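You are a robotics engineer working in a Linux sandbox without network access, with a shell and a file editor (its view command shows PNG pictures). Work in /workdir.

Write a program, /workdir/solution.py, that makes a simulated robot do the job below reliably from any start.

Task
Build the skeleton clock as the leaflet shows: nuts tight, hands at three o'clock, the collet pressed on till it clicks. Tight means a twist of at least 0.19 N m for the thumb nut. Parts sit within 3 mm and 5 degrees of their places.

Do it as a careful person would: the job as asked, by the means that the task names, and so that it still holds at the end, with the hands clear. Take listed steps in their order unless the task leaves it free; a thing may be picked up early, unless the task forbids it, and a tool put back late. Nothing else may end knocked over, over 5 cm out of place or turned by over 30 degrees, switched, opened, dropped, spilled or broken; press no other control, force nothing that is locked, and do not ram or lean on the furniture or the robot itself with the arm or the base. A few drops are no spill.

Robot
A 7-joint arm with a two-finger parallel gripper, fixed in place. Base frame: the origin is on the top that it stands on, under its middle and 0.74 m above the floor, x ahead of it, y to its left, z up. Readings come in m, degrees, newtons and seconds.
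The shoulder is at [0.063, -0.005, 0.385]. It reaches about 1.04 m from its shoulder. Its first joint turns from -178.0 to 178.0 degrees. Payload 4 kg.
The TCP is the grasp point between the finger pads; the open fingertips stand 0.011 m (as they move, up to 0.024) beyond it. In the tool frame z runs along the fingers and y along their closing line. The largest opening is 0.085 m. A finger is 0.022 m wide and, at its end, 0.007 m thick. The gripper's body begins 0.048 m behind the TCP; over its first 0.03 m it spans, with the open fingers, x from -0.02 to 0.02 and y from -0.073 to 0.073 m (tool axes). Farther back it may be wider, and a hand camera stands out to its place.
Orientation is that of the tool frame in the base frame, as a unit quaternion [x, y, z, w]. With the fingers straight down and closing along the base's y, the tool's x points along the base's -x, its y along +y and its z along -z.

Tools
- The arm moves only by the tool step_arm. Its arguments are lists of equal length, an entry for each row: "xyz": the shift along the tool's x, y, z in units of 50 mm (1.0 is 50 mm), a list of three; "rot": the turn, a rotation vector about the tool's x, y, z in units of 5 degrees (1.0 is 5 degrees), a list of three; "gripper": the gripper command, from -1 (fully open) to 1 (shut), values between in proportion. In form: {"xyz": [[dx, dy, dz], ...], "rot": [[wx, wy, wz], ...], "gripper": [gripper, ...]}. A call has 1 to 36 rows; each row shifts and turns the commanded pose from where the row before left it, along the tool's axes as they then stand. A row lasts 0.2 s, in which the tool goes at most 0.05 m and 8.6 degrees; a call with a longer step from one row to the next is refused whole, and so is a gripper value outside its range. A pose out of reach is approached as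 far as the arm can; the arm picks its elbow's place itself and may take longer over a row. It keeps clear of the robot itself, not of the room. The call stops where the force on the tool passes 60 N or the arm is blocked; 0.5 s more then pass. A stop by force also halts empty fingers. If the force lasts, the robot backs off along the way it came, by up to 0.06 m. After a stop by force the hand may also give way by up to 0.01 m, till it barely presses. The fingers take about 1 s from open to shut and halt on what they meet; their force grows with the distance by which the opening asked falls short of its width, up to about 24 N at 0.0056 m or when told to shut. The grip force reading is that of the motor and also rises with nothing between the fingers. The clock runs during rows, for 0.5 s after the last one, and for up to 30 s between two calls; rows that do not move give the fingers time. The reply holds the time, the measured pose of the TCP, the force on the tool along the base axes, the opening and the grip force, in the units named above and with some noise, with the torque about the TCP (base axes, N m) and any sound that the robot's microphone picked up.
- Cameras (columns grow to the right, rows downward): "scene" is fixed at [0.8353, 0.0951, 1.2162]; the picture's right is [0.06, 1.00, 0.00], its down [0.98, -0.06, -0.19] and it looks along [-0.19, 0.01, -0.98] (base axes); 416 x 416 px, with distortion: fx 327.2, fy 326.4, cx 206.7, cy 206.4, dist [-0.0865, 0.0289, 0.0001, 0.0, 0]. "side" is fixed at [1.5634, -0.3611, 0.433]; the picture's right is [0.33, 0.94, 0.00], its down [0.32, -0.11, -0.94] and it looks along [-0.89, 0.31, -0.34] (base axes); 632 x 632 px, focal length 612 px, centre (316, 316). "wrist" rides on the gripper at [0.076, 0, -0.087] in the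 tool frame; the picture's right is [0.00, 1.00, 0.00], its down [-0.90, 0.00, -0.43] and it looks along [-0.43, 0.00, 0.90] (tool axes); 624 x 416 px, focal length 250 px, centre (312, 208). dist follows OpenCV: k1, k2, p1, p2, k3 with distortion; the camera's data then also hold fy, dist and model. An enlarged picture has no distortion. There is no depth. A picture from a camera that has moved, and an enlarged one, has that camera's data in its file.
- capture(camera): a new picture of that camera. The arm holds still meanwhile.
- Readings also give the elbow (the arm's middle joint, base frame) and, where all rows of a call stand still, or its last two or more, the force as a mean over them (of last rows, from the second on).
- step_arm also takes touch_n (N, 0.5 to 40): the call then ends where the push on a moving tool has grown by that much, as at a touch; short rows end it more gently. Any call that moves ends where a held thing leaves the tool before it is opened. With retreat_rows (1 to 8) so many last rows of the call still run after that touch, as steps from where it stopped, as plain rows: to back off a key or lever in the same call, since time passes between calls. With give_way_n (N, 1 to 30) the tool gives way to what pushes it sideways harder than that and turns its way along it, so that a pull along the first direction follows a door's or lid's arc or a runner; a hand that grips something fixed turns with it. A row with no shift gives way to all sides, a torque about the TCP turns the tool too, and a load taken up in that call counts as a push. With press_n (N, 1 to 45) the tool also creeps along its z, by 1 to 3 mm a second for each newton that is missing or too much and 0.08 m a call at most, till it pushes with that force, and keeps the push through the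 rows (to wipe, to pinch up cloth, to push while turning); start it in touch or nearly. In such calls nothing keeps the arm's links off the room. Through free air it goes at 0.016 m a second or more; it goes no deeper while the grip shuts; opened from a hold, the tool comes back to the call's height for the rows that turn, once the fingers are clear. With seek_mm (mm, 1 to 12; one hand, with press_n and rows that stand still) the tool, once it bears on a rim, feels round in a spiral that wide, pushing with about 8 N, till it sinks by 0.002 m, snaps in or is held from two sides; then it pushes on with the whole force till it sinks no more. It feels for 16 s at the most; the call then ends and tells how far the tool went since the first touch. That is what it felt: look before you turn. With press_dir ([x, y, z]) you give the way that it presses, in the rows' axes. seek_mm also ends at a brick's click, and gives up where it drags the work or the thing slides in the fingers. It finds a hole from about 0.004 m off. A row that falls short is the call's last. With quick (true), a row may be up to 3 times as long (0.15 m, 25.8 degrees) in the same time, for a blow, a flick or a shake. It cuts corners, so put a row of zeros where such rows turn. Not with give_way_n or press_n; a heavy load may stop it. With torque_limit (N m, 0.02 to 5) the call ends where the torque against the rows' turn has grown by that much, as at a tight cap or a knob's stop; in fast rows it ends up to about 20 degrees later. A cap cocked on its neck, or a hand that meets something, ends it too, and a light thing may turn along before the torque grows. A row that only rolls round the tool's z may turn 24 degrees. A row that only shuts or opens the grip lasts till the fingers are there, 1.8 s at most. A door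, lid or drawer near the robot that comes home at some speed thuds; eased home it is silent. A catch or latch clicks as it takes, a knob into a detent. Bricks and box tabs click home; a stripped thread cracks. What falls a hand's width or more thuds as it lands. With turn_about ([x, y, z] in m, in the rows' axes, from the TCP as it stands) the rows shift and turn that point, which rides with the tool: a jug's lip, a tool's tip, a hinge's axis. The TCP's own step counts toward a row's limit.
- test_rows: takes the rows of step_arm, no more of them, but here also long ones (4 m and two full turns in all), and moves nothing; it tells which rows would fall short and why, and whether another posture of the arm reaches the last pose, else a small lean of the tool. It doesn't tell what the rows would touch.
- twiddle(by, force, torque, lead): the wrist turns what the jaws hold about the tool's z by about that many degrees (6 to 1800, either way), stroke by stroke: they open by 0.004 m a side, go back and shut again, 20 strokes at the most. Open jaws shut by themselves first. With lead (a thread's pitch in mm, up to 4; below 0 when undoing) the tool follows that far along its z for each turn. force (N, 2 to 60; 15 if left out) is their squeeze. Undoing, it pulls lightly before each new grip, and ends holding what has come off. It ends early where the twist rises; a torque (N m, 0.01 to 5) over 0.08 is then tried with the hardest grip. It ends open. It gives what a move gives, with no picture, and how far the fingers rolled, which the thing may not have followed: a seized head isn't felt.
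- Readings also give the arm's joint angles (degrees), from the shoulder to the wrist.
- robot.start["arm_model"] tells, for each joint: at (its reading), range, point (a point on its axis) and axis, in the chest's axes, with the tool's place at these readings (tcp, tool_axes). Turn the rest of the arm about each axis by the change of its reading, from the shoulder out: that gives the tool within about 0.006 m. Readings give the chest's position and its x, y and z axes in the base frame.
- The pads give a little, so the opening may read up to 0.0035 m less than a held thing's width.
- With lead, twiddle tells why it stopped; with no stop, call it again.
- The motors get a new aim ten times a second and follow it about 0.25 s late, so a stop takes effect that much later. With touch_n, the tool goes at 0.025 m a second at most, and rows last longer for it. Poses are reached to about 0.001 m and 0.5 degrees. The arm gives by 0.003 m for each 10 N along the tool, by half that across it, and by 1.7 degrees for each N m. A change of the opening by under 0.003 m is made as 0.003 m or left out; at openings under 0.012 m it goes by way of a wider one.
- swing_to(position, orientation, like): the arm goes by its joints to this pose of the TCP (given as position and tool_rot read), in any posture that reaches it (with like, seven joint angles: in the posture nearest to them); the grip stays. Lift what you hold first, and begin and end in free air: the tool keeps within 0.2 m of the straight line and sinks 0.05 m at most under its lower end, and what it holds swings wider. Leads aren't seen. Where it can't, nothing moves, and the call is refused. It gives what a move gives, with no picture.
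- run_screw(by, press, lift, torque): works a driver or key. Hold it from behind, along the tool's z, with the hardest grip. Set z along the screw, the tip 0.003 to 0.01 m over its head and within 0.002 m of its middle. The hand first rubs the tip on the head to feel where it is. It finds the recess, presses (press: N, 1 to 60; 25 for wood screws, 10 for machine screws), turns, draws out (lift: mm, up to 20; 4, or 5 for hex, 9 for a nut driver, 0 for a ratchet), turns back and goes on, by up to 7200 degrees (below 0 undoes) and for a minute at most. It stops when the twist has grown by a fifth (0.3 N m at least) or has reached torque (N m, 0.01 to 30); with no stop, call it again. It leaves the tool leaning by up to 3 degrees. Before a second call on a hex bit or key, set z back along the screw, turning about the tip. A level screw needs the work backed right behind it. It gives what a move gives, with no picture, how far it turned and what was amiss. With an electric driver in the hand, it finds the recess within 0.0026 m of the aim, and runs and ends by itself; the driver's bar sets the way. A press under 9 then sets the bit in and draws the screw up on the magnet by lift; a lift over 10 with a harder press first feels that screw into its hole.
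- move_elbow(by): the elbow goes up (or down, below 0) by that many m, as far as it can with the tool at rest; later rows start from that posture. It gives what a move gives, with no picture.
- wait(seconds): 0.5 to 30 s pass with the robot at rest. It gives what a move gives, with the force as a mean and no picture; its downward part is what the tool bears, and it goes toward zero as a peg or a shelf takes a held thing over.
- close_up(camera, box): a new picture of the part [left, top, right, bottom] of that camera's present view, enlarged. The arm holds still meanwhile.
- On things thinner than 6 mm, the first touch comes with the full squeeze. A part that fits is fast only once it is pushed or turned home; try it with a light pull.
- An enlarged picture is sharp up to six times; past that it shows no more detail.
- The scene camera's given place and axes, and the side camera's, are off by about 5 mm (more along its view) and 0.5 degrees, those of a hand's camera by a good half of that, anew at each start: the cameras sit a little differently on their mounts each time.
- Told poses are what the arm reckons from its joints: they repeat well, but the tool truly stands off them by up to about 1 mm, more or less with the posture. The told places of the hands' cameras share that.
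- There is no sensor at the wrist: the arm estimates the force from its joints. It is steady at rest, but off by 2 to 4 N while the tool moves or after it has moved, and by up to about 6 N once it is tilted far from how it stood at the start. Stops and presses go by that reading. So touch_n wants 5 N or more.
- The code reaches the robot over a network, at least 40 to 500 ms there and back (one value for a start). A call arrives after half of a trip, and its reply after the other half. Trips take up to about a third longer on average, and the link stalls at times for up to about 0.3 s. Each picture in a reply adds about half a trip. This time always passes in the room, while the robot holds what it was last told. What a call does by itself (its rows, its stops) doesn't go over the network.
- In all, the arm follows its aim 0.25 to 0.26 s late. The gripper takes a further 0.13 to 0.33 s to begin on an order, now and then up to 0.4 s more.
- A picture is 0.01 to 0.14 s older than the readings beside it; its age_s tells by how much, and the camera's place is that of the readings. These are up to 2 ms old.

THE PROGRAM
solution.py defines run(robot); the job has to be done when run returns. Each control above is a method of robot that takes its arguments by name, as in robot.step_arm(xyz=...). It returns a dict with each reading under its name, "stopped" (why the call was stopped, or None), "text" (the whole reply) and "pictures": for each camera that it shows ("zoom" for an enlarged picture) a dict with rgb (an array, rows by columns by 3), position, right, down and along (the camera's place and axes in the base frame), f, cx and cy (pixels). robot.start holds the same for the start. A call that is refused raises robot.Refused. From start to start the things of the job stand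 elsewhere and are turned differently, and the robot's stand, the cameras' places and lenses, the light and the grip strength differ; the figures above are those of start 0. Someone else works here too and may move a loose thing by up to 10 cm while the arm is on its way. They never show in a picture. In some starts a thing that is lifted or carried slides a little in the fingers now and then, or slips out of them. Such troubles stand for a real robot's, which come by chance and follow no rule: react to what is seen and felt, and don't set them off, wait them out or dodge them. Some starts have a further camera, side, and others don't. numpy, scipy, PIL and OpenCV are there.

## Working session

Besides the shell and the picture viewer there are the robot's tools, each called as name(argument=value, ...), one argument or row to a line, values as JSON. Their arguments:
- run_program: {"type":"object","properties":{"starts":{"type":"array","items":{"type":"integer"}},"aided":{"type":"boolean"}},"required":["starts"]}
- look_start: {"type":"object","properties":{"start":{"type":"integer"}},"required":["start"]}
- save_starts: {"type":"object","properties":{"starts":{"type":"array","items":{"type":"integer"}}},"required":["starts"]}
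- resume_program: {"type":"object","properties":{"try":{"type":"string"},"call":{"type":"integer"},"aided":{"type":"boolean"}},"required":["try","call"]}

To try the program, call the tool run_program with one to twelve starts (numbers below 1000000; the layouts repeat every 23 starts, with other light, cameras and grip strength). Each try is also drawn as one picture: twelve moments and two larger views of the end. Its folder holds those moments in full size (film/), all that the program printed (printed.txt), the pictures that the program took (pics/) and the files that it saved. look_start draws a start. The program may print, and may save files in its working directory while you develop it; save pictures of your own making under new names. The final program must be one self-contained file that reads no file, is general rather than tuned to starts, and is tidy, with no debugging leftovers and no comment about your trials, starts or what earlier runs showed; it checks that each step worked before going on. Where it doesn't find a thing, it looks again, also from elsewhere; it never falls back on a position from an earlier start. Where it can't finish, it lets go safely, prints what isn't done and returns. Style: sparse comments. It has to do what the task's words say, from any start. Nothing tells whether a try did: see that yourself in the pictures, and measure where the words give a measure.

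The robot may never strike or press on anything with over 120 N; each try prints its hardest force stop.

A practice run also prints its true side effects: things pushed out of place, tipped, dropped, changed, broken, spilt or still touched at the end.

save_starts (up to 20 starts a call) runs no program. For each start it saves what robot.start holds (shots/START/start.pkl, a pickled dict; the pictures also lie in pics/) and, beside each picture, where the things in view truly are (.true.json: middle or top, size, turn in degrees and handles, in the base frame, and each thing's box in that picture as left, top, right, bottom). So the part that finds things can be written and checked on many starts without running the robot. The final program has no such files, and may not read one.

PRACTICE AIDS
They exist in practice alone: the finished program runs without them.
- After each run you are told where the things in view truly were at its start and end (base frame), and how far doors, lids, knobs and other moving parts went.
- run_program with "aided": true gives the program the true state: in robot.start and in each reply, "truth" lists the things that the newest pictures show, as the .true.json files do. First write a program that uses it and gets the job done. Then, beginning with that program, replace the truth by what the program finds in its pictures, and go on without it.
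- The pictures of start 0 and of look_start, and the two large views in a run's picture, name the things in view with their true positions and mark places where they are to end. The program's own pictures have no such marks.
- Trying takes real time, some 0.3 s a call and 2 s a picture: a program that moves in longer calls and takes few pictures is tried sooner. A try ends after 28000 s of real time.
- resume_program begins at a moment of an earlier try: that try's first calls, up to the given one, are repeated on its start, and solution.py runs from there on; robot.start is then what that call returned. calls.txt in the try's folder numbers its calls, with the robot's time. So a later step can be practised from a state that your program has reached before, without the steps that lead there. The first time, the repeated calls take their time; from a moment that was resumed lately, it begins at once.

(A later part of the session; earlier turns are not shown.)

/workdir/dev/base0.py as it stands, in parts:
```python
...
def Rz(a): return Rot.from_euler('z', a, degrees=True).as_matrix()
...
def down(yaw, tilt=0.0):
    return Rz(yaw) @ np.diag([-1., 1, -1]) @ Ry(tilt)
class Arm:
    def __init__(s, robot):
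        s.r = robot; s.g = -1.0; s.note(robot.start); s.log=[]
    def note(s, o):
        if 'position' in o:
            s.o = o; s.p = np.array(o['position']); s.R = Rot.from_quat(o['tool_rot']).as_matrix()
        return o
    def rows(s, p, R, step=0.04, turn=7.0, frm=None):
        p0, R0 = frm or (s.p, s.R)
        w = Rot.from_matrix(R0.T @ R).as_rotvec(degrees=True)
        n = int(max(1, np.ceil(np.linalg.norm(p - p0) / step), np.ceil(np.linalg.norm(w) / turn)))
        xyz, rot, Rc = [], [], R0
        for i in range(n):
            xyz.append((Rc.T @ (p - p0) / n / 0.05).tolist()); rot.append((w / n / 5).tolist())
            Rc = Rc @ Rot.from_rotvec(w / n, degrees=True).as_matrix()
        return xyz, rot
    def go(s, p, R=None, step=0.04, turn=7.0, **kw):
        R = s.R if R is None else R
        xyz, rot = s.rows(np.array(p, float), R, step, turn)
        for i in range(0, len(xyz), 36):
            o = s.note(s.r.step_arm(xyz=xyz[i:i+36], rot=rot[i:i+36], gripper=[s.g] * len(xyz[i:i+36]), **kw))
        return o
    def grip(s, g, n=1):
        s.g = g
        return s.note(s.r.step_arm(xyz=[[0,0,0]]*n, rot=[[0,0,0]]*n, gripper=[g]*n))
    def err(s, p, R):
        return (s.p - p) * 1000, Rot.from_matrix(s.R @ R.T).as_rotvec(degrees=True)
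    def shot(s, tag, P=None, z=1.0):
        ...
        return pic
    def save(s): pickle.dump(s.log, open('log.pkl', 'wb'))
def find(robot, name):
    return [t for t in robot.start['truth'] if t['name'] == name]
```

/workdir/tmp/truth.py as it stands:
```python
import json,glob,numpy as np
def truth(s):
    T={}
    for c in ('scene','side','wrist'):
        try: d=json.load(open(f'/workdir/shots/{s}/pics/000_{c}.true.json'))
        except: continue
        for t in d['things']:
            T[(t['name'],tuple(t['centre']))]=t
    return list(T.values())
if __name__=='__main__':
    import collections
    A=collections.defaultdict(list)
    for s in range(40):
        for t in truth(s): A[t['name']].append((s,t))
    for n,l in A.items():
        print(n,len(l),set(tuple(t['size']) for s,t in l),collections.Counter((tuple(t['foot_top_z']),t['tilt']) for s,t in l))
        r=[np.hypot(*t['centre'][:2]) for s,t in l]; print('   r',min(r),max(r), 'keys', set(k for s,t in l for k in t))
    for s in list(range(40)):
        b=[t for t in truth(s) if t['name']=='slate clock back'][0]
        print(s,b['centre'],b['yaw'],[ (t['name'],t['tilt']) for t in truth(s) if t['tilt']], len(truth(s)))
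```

```bash
cd /workdir && python3 -c "
import sys; sys.path.insert(0,'tmp')
from truth import *
import pickle
from scipy.spatial.transform import Rotation as Rot
np.set_printoptions(precision=4,suppress=True)
for s in range(23):
    T=truth(s)
    D=pickle.load(open(f'shots/{s}/start.pkl','rb')); w=D['pictures']['wrist']; R=np.array(D['arm_model']['tool_axes']).T
    print(s,[(t['name'].split()[-2][:4]+t['name'].split()[-1][:4],round(np.hypot(*t['centre'][:2]),2)) for t in T if not 0.25<np.hypot(*t['centre'][:2])<0.78], R.T@(w['position']-D['position']), R.T@w['along'],R.T@w['right'])
for t in truth(6): print(t['name'],t['centre'],t['yaw'])
"; python3 -c "import numba" ; python3 -c "import torch"; python3 -c "import matplotlib"; python3 -c "import mujoco"; python3 -c "import sklearn"; pip list 2>/dev/null
```

```text
0 [('clocplat', np.float64(0.81)), ('clocbell', np.float64(1.03))] [ 0.0769  0.0004 -0.0868] [-0.431   0.0002  0.9024] [ 0.0001  1.     -0.0002]
1 [('clocpill', np.float64(0.22)), ('pallanch', np.float64(0.79)), ('hourhand', np.float64(0.87)), ('minuhand', np.float64(0.88))] [ 0.0755  0.0008 -0.0864] [-0.4292 -0.0007  0.9032] [0.0002 1.     0.0007]
2 [('clocpill', np.float64(0.2)), ('clocpill', np.float64(0.18)), ('brasgear', np.float64(0.81)), ('minuhand', np.float64(0.83))] [ 0.0758 -0.0006 -0.0863] [-0.4302  0.0009  0.9027] [ 0.0011  1.     -0.0005]
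3 [('clocplat', np.float64(0.81)), ('clocbell', np.float64(0.91))] [ 0.0758  0.0007 -0.0866] [-0.4309  0.0001  0.9023] [0.0002 1.     0.0001]
4 [('pallanch', np.float64(0.81)), ('hourhand', np.float64(0.89)), ('minuhand', np.float64(0.87))] [ 0.0764  0.001  -0.0863] [-0.4294 -0.0025  0.9031] [-0.0018  1.      0.0018]
5 [('clocpill', np.float64(0.18)), ('chapring', np.float64(0.79)), ('hourhand', np.float64(0.87)), ('minuhand', np.float64(0.87))] [ 0.0765 -0.0005 -0.0867] [-0.429  -0.0004  0.9033] [-0.0002  1.      0.0003]
6 [('clocpill', np.float64(0.19)), ('hourhand', np.float64(0.86)), ('minuhand', np.float64(0.85))] [ 0.076   0.0006 -0.0866] [-0.4302  0.0008  0.9027] [-0.0001  1.     -0.0009]
7 [('clocpill', np.float64(0.23)), ('escagear', np.float64(0.98)), ('hourhand', np.float64(0.84)), ('minuhand', np.float64(0.86))] [ 0.0772  0.0002 -0.0864] [-0.4298 -0.      0.9029] [0.0009 1.     0.0005]
8 [('brasgear', np.float64(0.82)), ('escagear', np.float64(0.96)), ('hourhand', np.float64(0.87)), ('minuhand', np.float64(0.87))] [ 0.077  -0.0006 -0.0862] [-0.43    0.0007  0.9029] [ 0.0011  1.     -0.0002]
9 [('clocpill', np.float64(0.22)), ('hourhand', np.float64(0.87)), ('minuhand', np.float64(0.88))] [ 0.0754 -0.0006 -0.0863] [-0.4305  0.0011  0.9026] [-0.0001  1.     -0.0011]
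10 [('pallanch', np.float64(0.79)), ('hourhand', np.float64(0.84)), ('minuhand', np.float64(0.84))] [ 0.0768 -0.0008 -0.0862] [-0.4295 -0.0006  0.9031] [-0.0009  1.      0.0002]
11 [('clocpill', np.float64(0.23)), ('escagear', np.float64(0.96)), ('hourhand', np.float64(0.87)), ('minuhand', np.float64(0.87))] [ 0.0765 -0.0009 -0.0863] [-0.4303  0.0004  0.9027] [ 0.0005  1.     -0.0002]
12 [('clocpill', np.float64(0.19)), ('escagear', np.float64(0.87)), ('minuhand', np.float64(0.85))] [ 0.0761  0.0003 -0.0866] [-0.4292 -0.0005  0.9032] [0.0009 1.     0.001 ]
13 [('clocpill', np.float64(0.24)), ('escagear', np.float64(0.94)), ('pallanch', np.float64(0.8)), ('hourhand', np.float64(0.9)), ('minuhand', np.float64(0.87))] [ 0.0759 -0.0009 -0.0861] [-0.4298 -0.0017  0.9029] [-0.001   1.      0.0014]
14 [('clocpill', np.float64(0.18)), ('pallanch', np.float64(0.79)), ('chapring', np.float64(0.78)), ('hourhand', np.float64(0.95)), ('minuhand', np.float64(0.87))] [ 0.0765 -0.0002 -0.0864] [-0.4303 -0.0008  0.9027] [0.0006 1.     0.0012]
15 [('brasgear', np.float64(0.79)), ('pallanch', np.float64(0.86)), ('chapring', np.float64(0.85)), ('hourhand', np.float64(0.98)), ('minuhand', np.float64(0.96))] [ 0.0758 -0.0009 -0.0866] [-0.4293  0.0012  0.9031] [ 0.0017  1.     -0.0005]
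16 [('clocpill', np.float64(0.19)), ('escagear', np.float64(0.94)), ('chapring', np.float64(0.79)), ('hourhand', np.float64(0.82)), ('minuhand', np.float64(0.87))] [ 0.076   0.001  -0.0866] [-0.4293 -0.0002  0.9032] [-0.001   1.     -0.0002]
17 [('clocbell', np.float64(0.83))] [ 0.0757 -0.0004 -0.0866] [-0.4313  0.0006  0.9022] [ 0.0007  1.     -0.0003]
18 [('escagear', np.float64(0.98)), ('pallanch', np.float64(0.8)), ('hourhand', np.float64(0.92)), ('minuhand', np.float64(0.9))] [ 0.0755 -0.0006 -0.0863] [-0.4293 -0.0012  0.9032] [-0.0019  1.      0.0004]
19 [('clocpill', np.float64(0.21)), ('escagear', np.float64(0.98)), ('hourhand', np.float64(0.87)), ('minuhand', np.float64(0.87))] [ 0.0759  0.0004 -0.0867] [-0.4294  0.0005  0.9031] [ 0.0008  1.     -0.0003]
20 [('clocpill', np.float64(0.24)), ('escagear', np.float64(0.85)), ('hourhand', np.float64(0.85)), ('minuhand', np.float64(0.86))] [ 0.0771  0.0005 -0.0862] [-0.4301  0.0015  0.9028] [ 0.0001  1.     -0.0016]
21 [('clocpill', np.float64(0.19)), ('escagear', np.float64(0.78)), ('pallanch', np.float64(0.83)), ('hourhand', np.float64(0.88)), ('minuhand', np.float64(0.86))] [ 0.0755 -0.0004 -0.0866] [-0.43   -0.0002  0.9028] [0.0002 1.     0.0003]
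22 [('clocpill', np.float64(0.24)), ('pallanch', np.float64(0.8)), ('chapring', np.float64(0.82)), ('hourhand', np.float64(0.9)), ('minuhand', np.float64(0.92))] [ 0.0769 -0.0006 -0.0867] [-0.43    0.0017  0.9028] [ 0.0016  1.     -0.0011]
slate clock back [0.453, -0.022, 0.054] 45.0
clock pillar [0.183, -0.049, 0.024] -30.0
clock pillar [0.268, -0.112, 0.033] -178.0
clock pillar [0.291, -0.053, 0.033] 45.0
clock pillar [0.31, -0.097, 0.033] -16.0
spring barrel [0.557, 0.2, 0.033] 45.0
large copper gear [0.654, 0.111, 0.033] -51.0
small brass gear [0.751, 0.089, 0.033] 75.0
steel escape gear [0.496, 0.123, 0.024] -133.0
pallet anchor [0.728, 0.194, 0.033] -155.0
pierced clock plate [0.223, -0.22, 0.023] 45.0
clock bell [0.313, -0.356, 0.023] 45.0
chapter ring [0.668, 0.308, 0.015] 149.0
hour hand [0.855, 0.124, 0.014] 135.0
minute hand [0.821, 0.211, 0.014] 45.0
thumb nut [0.351, -0.177, 0.015] 41.0Traceback (most recent call last):
  File "<string>", line 1, in <module>
    import numba
ModuleNotFoundError: No module named 'numba'
Traceback (most recent call last):
  File "<string>", line 1, in <module>
    import torch
ModuleNotFoundError: No module named 'torch'
Traceback (most recent call last):
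  File "<string>", line 1, in <module>
    import matplotlib
ModuleNotFoundError: No module named 'matplotlib'
Traceback (most recent call last):
  File "<string>", line 1, in <module>
    import sklearn
ModuleNotFoundError: No module named 'sklearn'
```

```bash
cd /workdir && python3 - <<'EOF'
s=open('dev/base0.py').read()
s=s.replace("s.r = robot; s.g = -1.0; s.note(robot.start); s.log=[]","s.r = robot; s.g = -1.0; s.note(robot.start); s.log=[]; s.cp, s.cR = s.p.copy(), s.R.copy()")
s=s.replace("p0, R0 = frm or (s.p, s.R)","p0, R0 = s.cp, s.cR")
s=s.replace("R = s.R if R is None else R","R = s.cR if R is None else R")
s=s.replace("        return o\n    def grip","        s.cp, s.cR = np.array(p, float), R\n        if o['stopped'] or np.linalg.norm(s.p - p) > 0.004: print('SHORT', o['stopped'], s.err(p, R), o['joint angles']); s.cp, s.cR = s.p.copy(), s.R.copy()\n        return o\n    def grip")
s=s.replace("    def save(s)","""    def view(s, tag, P, yaw, ang, h, z, tilt=0):
        R = down(yaw, tilt); P = np.array(P, float)
        c = P + [0, 0, h] - Rz(yaw) @ [h * np.tan(np.radians(ang)), 0, 0]
        s.go(c - R @ [0.076, 0, -0.087], R); s.r.wait(seconds=0.5)
        return s.shot(tag, P, z)
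    def save(s)""")
open('dev/base0.py','w').write(s)
EOF
cat dev/base0.py > solution.py; cat >> solution.py <<'EOF'
def run(robot):
    a = Arm(robot)
    print(a.o['joint angles'])
    for n,z in (('steel escape gear',4),('minute hand',4),('hour hand',5),('pallet anchor',4),('small brass gear',3.5),('large copper gear',3),('spring barrel',3),('chapter ring',1.8)):
        c=np.array(find(robot,n)[0]['centre'])
        for yaw,ang in ((-90,0),(-90,52),(-180,52),(-135,30)):
            a.view(n,c,yaw,ang,0.175-c[2],z*(1 if ang<40 else 1.4))
        print(n,a.o['joint angles'])
    a.go(a.cp+[0,0,0.1])
    c=np.array(find(robot,'slate clock back')[0]['centre'])
    for yaw,ang,h in ((-135,5,0.22),(-135,35,0.2),(-90,35,0.2),(-45,30,0.2),(-180,35,0.2),(-225,30,0.2)):
        a.view('slate',c,yaw,ang,h,1.3)
        print(a.o['joint angles'])
        for u in (-0.1,-0.04,0.02,0.08): a.shot('slate',c+Rz(-50)@[0,u,0],2.6)
    a.save()
EOF
```

```text
(no output)
```

run_program(
  starts=[0],
  aided=true,
)

```text
start 0: the program ran to its end; ended at 151 s after 139 calls; force stops 0; side effects: none; picture: runs/006_start0/film.png
truly, at the start (base frame, m): slate clock back middle [0.554, -0.021, 0.054], turned -50.0 degrees; clock pillar middle [0.584, -0.439, 0.024], turned -165.0 degrees; clock pillar middle [0.649, -0.196, 0.033], turned 81.0 degrees; clock pillar middle [0.581, -0.276, 0.033], turned 97.0 degrees; clock pillar middle [0.742, -0.115, 0.033], turned 7.0 degrees; spring barrel middle [0.331, 0.027, 0.033], turned 135.0 degrees; large copper gear middle [0.398, 0.094, 0.033], turned 135.0 degrees; small brass gear middle [0.478, 0.144, 0.033], turned -124.0 degrees; steel escape gear middle [0.343, 0.392, 0.024], turned -3.0 degrees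; pallet anchor middle [0.383, 0.192, 0.033], turned 135.0 degrees; pierced clock plate middle [0.75, -0.307, 0.023], turned 135.0 degrees; clock bell middle [0.989, -0.285, 0.014], turned 8.0 degrees; chapter ring middle [0.247, 0.149, 0.015], turned 135.0 degrees; hour hand middle [0.437, 0.222, 0.014], turned -154.0 degrees; minute hand middle [0.319, 0.291, 0.014], turned 135.0 degrees; thumb nut middle [0.732, -0.176, 0.015], turned -45.0 degrees
truly, at the end (base frame, m): slate clock back middle [0.554, -0.021, 0.054], turned -50.0 degrees; clock pillar middle [0.584, -0.439, 0.024], turned -165.0 degrees; clock pillar middle [0.649, -0.196, 0.033], turned 81.0 degrees; clock pillar middle [0.581, -0.276, 0.033], turned 97.0 degrees; clock pillar middle [0.742, -0.115, 0.033], turned 7.0 degrees; spring barrel middle [0.331, 0.027, 0.033], turned 135.0 degrees; large copper gear middle [0.398, 0.094, 0.033], turned 135.0 degrees; small brass gear middle [0.478, 0.144, 0.033], turned -124.0 degrees; steel escape gear middle [0.343, 0.392, 0.024], turned -3.0 degrees; pallet anchor middle [0.383, 0.192, 0.033], turned 135.0 degrees; pierced clock plate middle [0.75, -0.307, 0.023], turned 135.0 degrees; clock bell middle [0.989, -0.285, 0.014], turned 8.0 degrees; chapter ring middle [0.247, 0.149, 0.015], turned 135.0 degrees; hour hand middle [0.437, 0.222, 0.014], turned -154.0 degrees; minute hand middle [0.319, 0.291, 0.014], turned 135.0 degrees; thumb nut middle [0.732, -0.176, 0.015], turned -45.0 degrees
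[31.3, 27.3, -9.0, 77.6, 4.2, 75.5, 139.7]
steel escape gear [68.3, 50.9, 22.9, 97.3, -29.0, 37.9, 15.4]
minute hand [60.5, 44.3, 17.8, 115.4, -30.5, 24.7, 25.7]
hour hand [42.2, 47.0, 16.7, 106.0, -24.3, 30.3, 35.9]
pallet anchor [40.6, 42.6, 13.7, 120.1, -27.9, 20.2, 41.3]
small brass gear [28.9, 46.5, 14.6, 107.0, -21.8, 29.3, 45.7]
large copper gear [23.3, 41.2, 10.4, 124.7, -25.7, 15.9, 54.8]
spring barrel [7.2, 39.0, 1.5, 138.9, -27.0, 2.1, 66.5]
SHORT None (array([ 50. , -24.7,   0.1]), array([ -0.0816,   0.2449, -24.6534])) [9.5, 39.2, -2.1, 144.9, -19.0, -4.0, 73.1]
chapter ring [36.0, 39.2, -4.0, 142.8, -52.6, -3.6, 58.4]
[13.4, 38.3, 32.7, 102.6, -27.2, 47.2, 77.5]
[20.6, 48.1, 32.2, 85.9, -29.2, 54.3, 65.1]
[17.7, 41.8, 20.6, 95.4, -18.9, 45.8, 101.2]
[5.4, 38.1, 7.5, 101.4, -7.3, 40.7, 141.0]
[20.3, 52.9, 42.7, 81.6, -38.2, 60.5, 29.9]
[24.0, 53.2, 53.3, 90.2, -47.2, 61.0, -2.8]
```

```bash
cd /workdir && cat > dev/mont.py <<'EOF'
import cv2, numpy as np, pickle, sys
def mont(ims, cols, out, scale=1.0, labels=None):
    ims=[cv2.resize(i,None,fx=scale,fy=scale,interpolation=cv2.INTER_AREA if scale<1 else cv2.INTER_CUBIC) if scale!=1 else i.copy() for i in ims]
    H=max(i.shape[0] for i in ims); W=max(i.shape[1] for i in ims)
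    ims=[np.pad(i,((0,H-i.shape[0]),(0,W-i.shape[1]),(0,0))) for i in ims]
    if labels is not None:
        for i,l in zip(ims,labels): cv2.putText(i,str(l),(4,16),0,0.55,(255,255,0),1,cv2.LINE_AA)
    while len(ims)%cols: ims.append(np.zeros_like(ims[0]))
    cv2.imwrite(out,np.vstack([np.hstack(ims[r:r+cols]) for r in range(0,len(ims),cols)])[:,:,::-1])
if __name__=='__main__':
    L=pickle.load(open(sys.argv[1]+'/log.pkl','rb')); idx=eval(sys.argv[2]); cols=int(sys.argv[3]); sc=float(sys.argv[4]) if len(sys.argv)>4 else 1
    mont([L[i]['pic']['rgb'] for i in idx],cols,'/workdir/tmp/m.png',sc,[f"{i} {L[i]['tag']}" for i in idx])
EOF
python3 dev/mont.py runs/006_start0 "[0,1,2,4,5,6,8,9,10,12,13,14]" 3 0.85; cp tmp/m.png tmp/m1.png; python3 dev/mont.py runs/006_start0 "[16,17,18,20,21,22,24,25,26,28,29,30]" 3 0.85
```

```text
(no output)
```

View /workdir/tmp/m1.png

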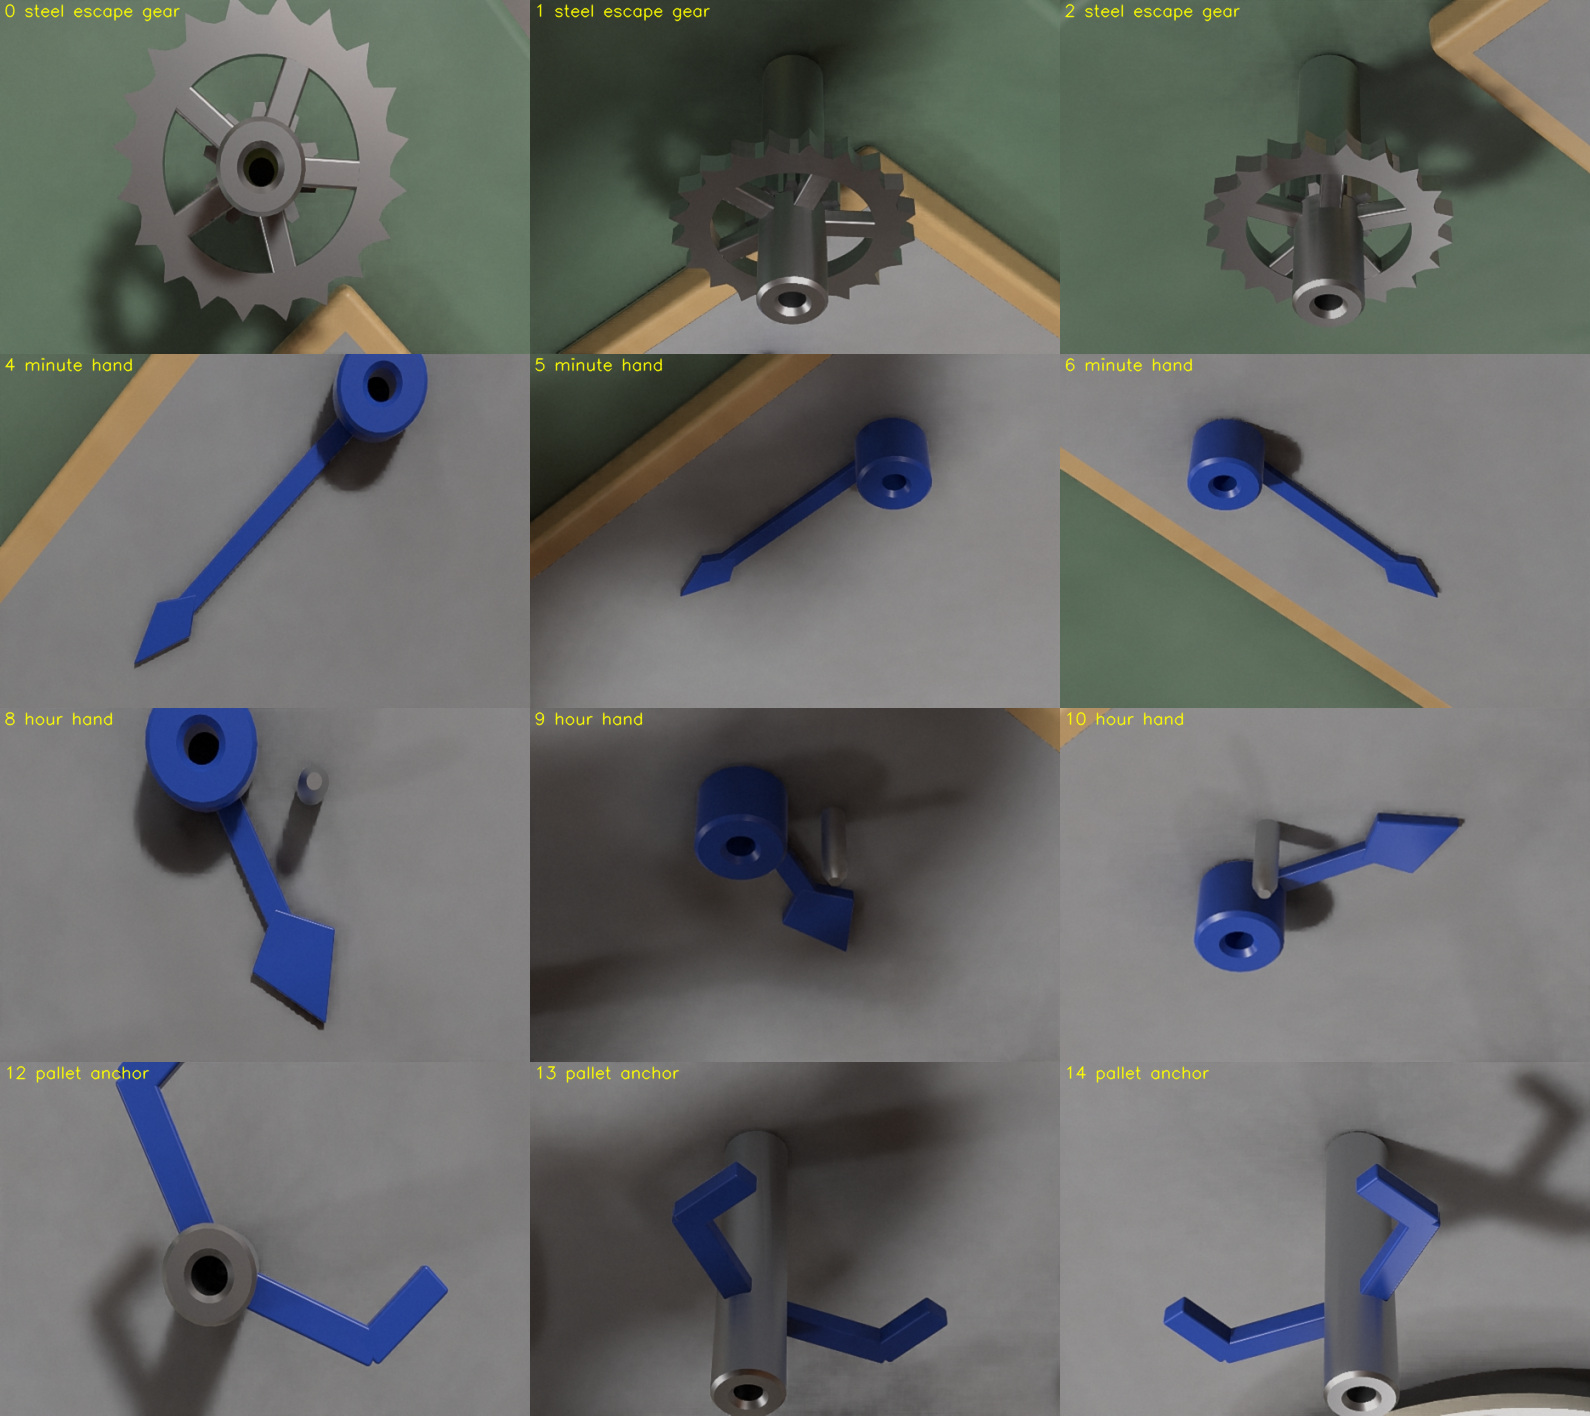

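View /workdir/tmp/m.png

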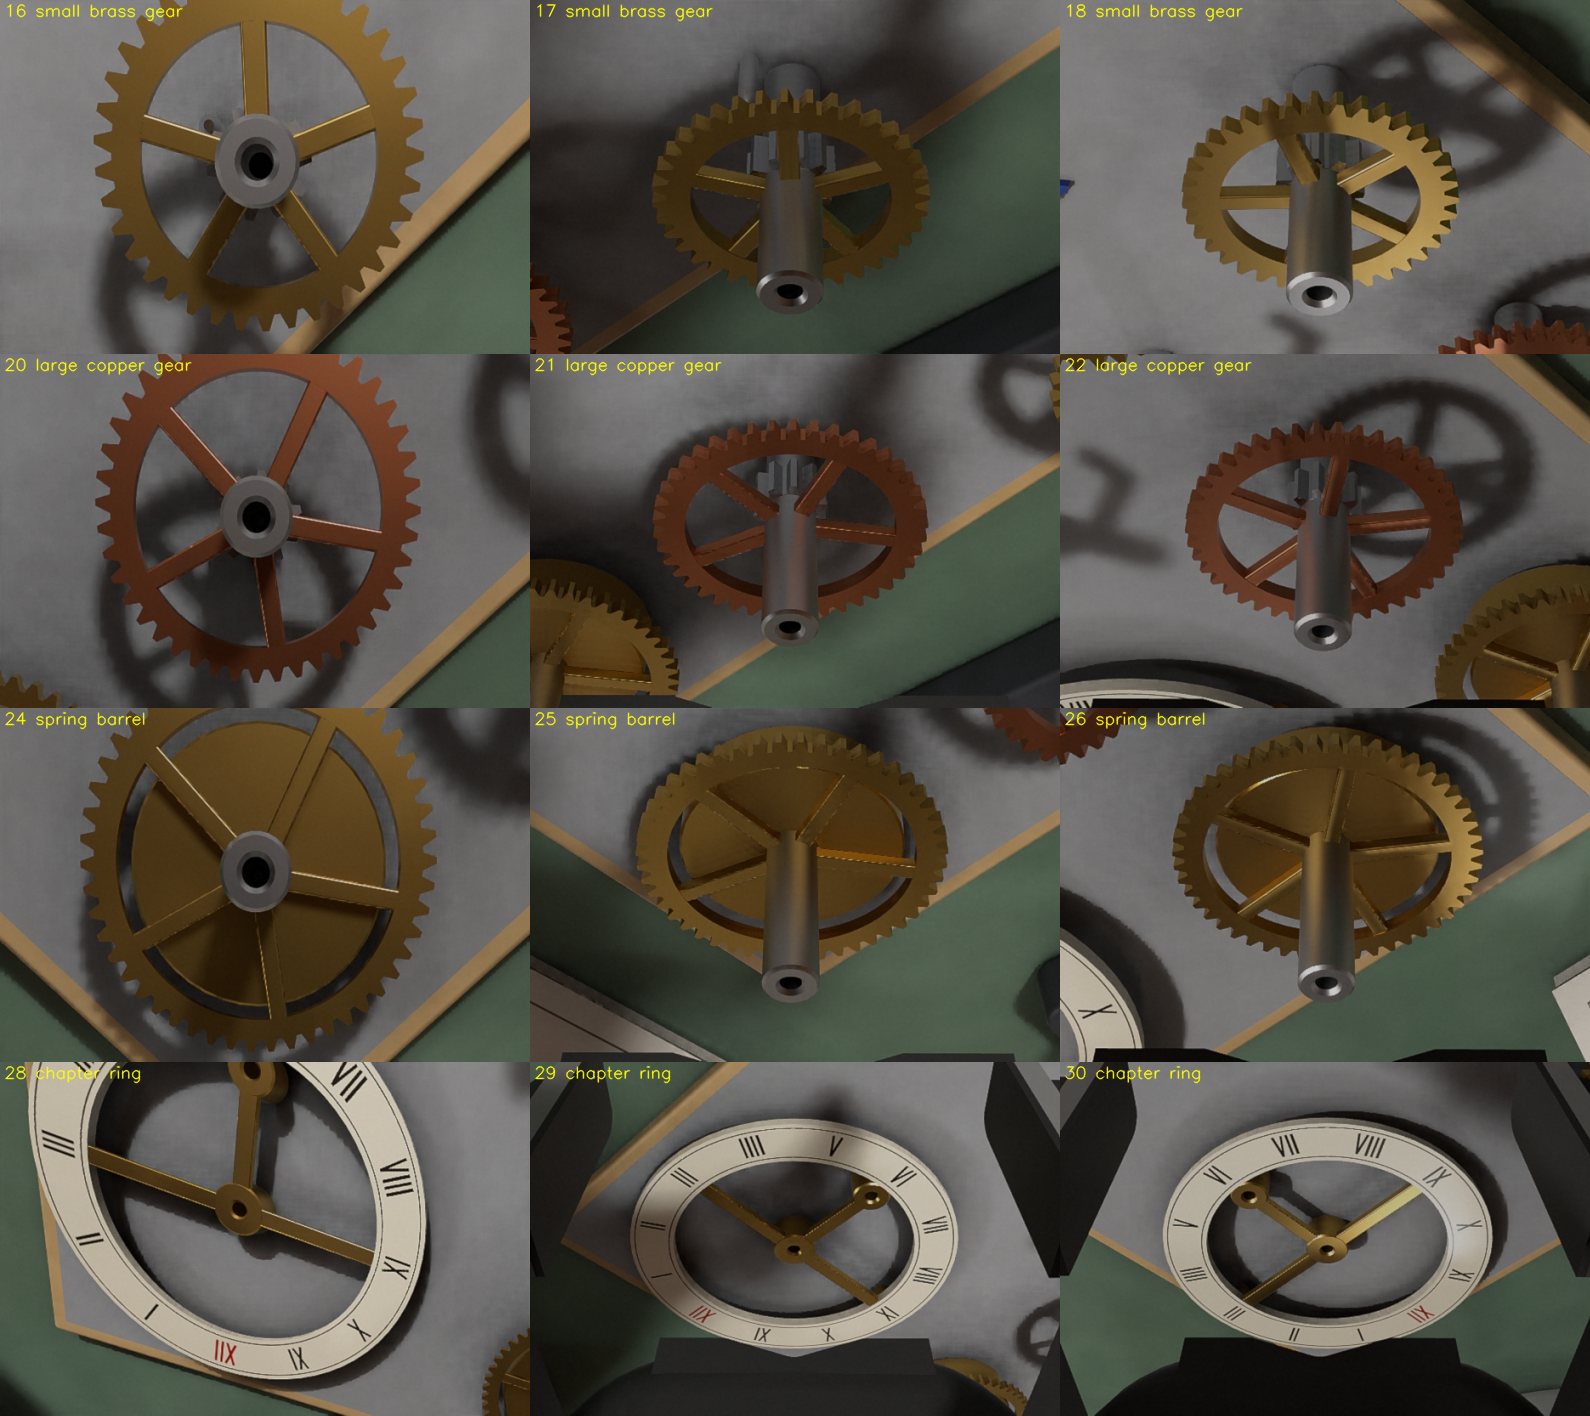

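```bash
cd /workdir && python3 dev/mont.py runs/006_start0 "[32,37,42,33,34,35,36,38,41]" 3 0.85; cat dev/base0.py > solution.py; cat >> solution.py <<'EOF'
def run(robot):
    a = Arm(robot)
    for n,c,z in (('pillar',(0.363,-0.329,0.033),4),('nut',(0.352,-0.274,0.015),5),('bell',(0.316,-0.429,0.023),3.5),('collet',(0.367,-0.396,0.014),5)):
        c=np.array(c)
        for yaw,ang in ((-90,0),(-90,52),(-180,52),(-135,30)):
            a.view(n,c,yaw,ang,0.175-c[2],z*(1 if ang<40 else 1.2))
        print(n,a.o['joint angles'])
    c=np.array([0.221,-0.296,0.023])
    for yaw,ang in ((-45,0),(-133,0),(-133,35),(-200,30)):
        a.view('plate',c,yaw,ang,0.22,1.4)
        for u in ((-0.035,-0.05),(0.035,-0.05),(-0.035,0.05),(0.035,0.05)): a.shot('plate',c+Rz(47)@[*u,0],3)
    a.go(np.array([0.45,-0.25,0.25]),down(-135))
    for g in (-1,0,0.4,0.65,0.8,1):
        a.grip(g); a.shot('grip'); a.shot('grip',a.p+[0,0,-0.015],2.5)
    a.save()
EOF
```

```text
(no output)
```

View /workdir/tmp/m.png

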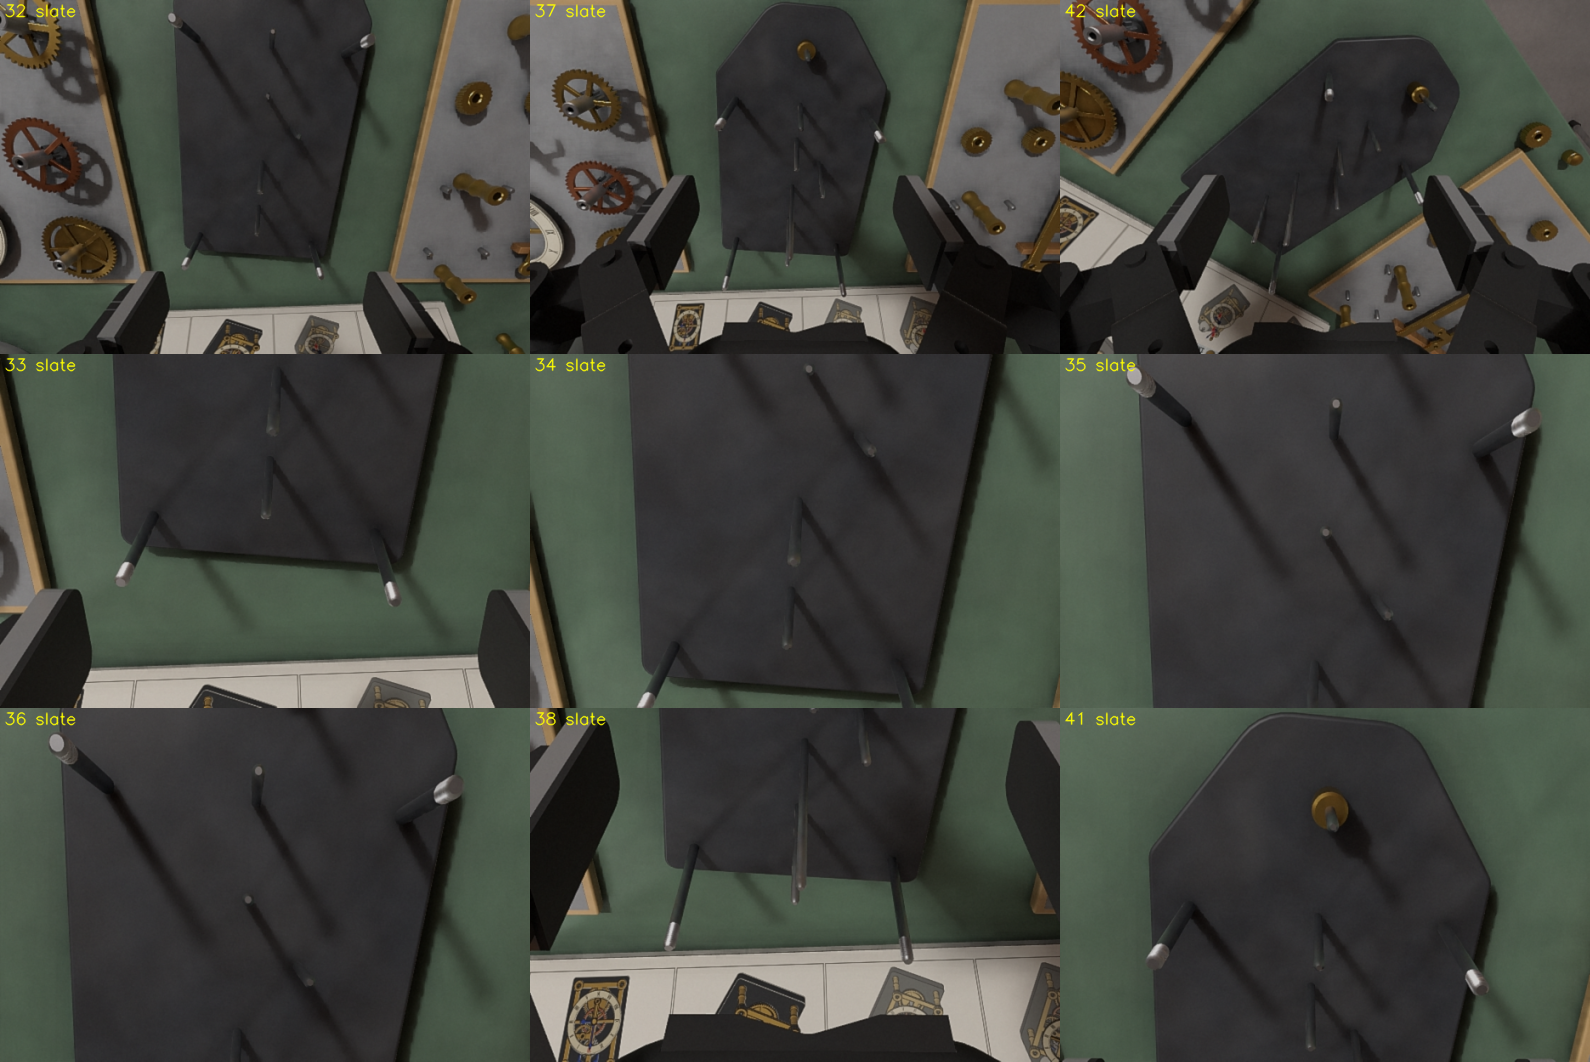

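run_program(
  starts=[10],
)

```text
start 10: the program ran to its end; ended at 80 s after 95 calls; force stops 0; side effects: none; picture: runs/007_start10/film.png
truly, at the start (base frame, m): slate clock back middle [0.54, -0.097, 0.054], turned 51.0 degrees; clock pillar middle [0.219, -0.168, 0.033], turned 134.0 degrees; clock pillar middle [0.26, -0.209, 0.033], turned 22.0 degrees; clock pillar middle [0.318, -0.147, 0.033], turned 38.0 degrees; clock pillar middle [0.363, -0.329, 0.033], turned -47.0 degrees; spring barrel middle [0.56, 0.134, 0.033], turned 44.0 degrees; large copper gear middle [0.626, 0.066, 0.033], turned 44.0 degrees; small brass gear middle [0.682, -0.006, 0.033], turned 44.0 degrees; steel escape gear middle [0.753, -0.042, 0.033], turned 72.0 degrees; pallet anchor middle [0.782, 0.099, 0.033], turned -121.0 degrees; pierced clock plate middle [0.221, -0.296, 0.023], turned 47.0 degrees; clock bell middle [0.316, -0.429, 0.023], turned 47.0 degrees; chapter ring middle [0.693, 0.255, 0.015], turned -122.0 degrees; hour hand middle [0.844, 0.036, 0.013], turned 69.0 degrees; minute hand middle [0.824, 0.142, 0.014], turned 44.0 degrees; thumb nut middle [0.352, -0.274, 0.015], turned -133.0 degrees
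truly, at the end (base frame, m): slate clock back middle [0.54, -0.097, 0.054], turned 51.0 degrees; clock pillar middle [0.219, -0.168, 0.033], turned 134.0 degrees; clock pillar middle [0.26, -0.209, 0.033], turned 22.0 degrees; clock pillar middle [0.318, -0.147, 0.033], turned 38.0 degrees; clock pillar middle [0.363, -0.329, 0.033], turned -47.0 degrees; spring barrel middle [0.56, 0.134, 0.033], turned 44.0 degrees; large copper gear middle [0.626, 0.066, 0.033], turned 44.0 degrees; small brass gear middle [0.682, -0.006, 0.033], turned 44.0 degrees; steel escape gear middle [0.753, -0.042, 0.033], turned 72.0 degrees; pallet anchor middle [0.782, 0.099, 0.033], turned -121.0 degrees; pierced clock plate middle [0.221, -0.296, 0.023], turned 47.0 degrees; clock bell middle [0.316, -0.429, 0.023], turned 47.0 degrees; chapter ring middle [0.693, 0.255, 0.015], turned -122.0 degrees; hour hand middle [0.844, 0.036, 0.013], turned 69.0 degrees; minute hand middle [0.824, 0.142, 0.014], turned 44.0 degrees; thumb nut middle [0.352, -0.274, 0.015], turned -133.0 degrees
SHORT None (array([-90.1517,  89.2   ,  -0.9   ]), array([ 0.1235,  0.1235, 76.353 ])) [9.6, 90.2, 95.3, 117.8, -87.6, 94.8, -175.4]
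SHORT None (array([11.4689, 85.0689, -0.7   ]), array([ 0.1072,  0.0444, 31.3531])) [9.6, 88.8, 94.0, 117.7, -87.0, 93.1, -175.4]
pillar [9.6, 88.8, 94.0, 117.7, -87.0, 93.1, -175.4]
SHORT None (array([-112.1907,  111.2   ,    0.2   ]), array([-0.1239, -0.2477, 77.9098])) [20.4, 94.1, 99.7, 127.5, -87.5, 100.2, -175.2]
SHORT None (array([ 4.9204, 98.0204,  0.1   ]), array([ 0.0445, -0.1073, 32.4091])) [20.2, 94.1, 99.6, 127.3, -87.5, 100.2, -175.6]
nut [20.2, 94.1, 99.6, 127.3, -87.5, 100.2, -175.6]
SHORT None (array([-89.4511,  90.7   ,   0.    ]), array([-0.3658, -0.    , 69.3828])) [-5.6, 91.3, 96.3, 109.7, -89.4, 96.2, -175.4]
SHORT None (array([20.6864, 82.3864,  0.1   ]), array([-0.3199, -0.1325, 24.4772])) [-5.6, 91.3, 96.3, 109.7, -89.4, 96.2, -175.3]
bell [-5.6, 91.3, 96.3, 109.7, -89.4, 96.2, -175.3]
SHORT None (array([-110.5706,  110.9   ,    0.1   ]), array([ 0.2472, -0.2472, 76.7647])) [3.3, 90.8, 95.8, 111.0, -88.7, 96.1, -175.5]
SHORT None (array([ 7.5121, 99.0121,  0.    ]), array([ 0.2405, -0.2773, 31.9258])) [3.4, 90.9, 95.9, 111.1, -88.7, 96.1, -175.4]
collet [3.4, 90.9, 95.9, 111.1, -88.7, 96.1, -175.4]
SHORT None (array([-6.627, -4.379,  0.2  ]), array([-0.1508,  0.0594,  0.0291])) [-4.8, 97.3, 120.4, 130.9, -75.0, 117.3, -175.6]
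SHORT None (array([-1.5404, 69.3489,  0.5   ]), array([-0.1406, -0.0985, 67.0291])) [-5.1, 97.1, 120.2, 130.8, -75.1, 117.4, -175.4]
SHORT None (array([-181.8,    5.1,  -92.3]), array([-0.062 , -0.1497,  2.0291])) [-5.1, 97.0, 120.3, 130.5, -75.0, 117.4, -175.5]
```

```bash
cd /workdir && python3 dev/mont.py runs/007_start10 "[0,1,4,5,8,9,12,13,16,21,22,24]" 3 0.85; cp tmp/m.png tmp/m1.png; python3 dev/mont.py runs/007_start10 "[36,38,40,42,43,47]" 3 0.85
```

```text
(no output)
```

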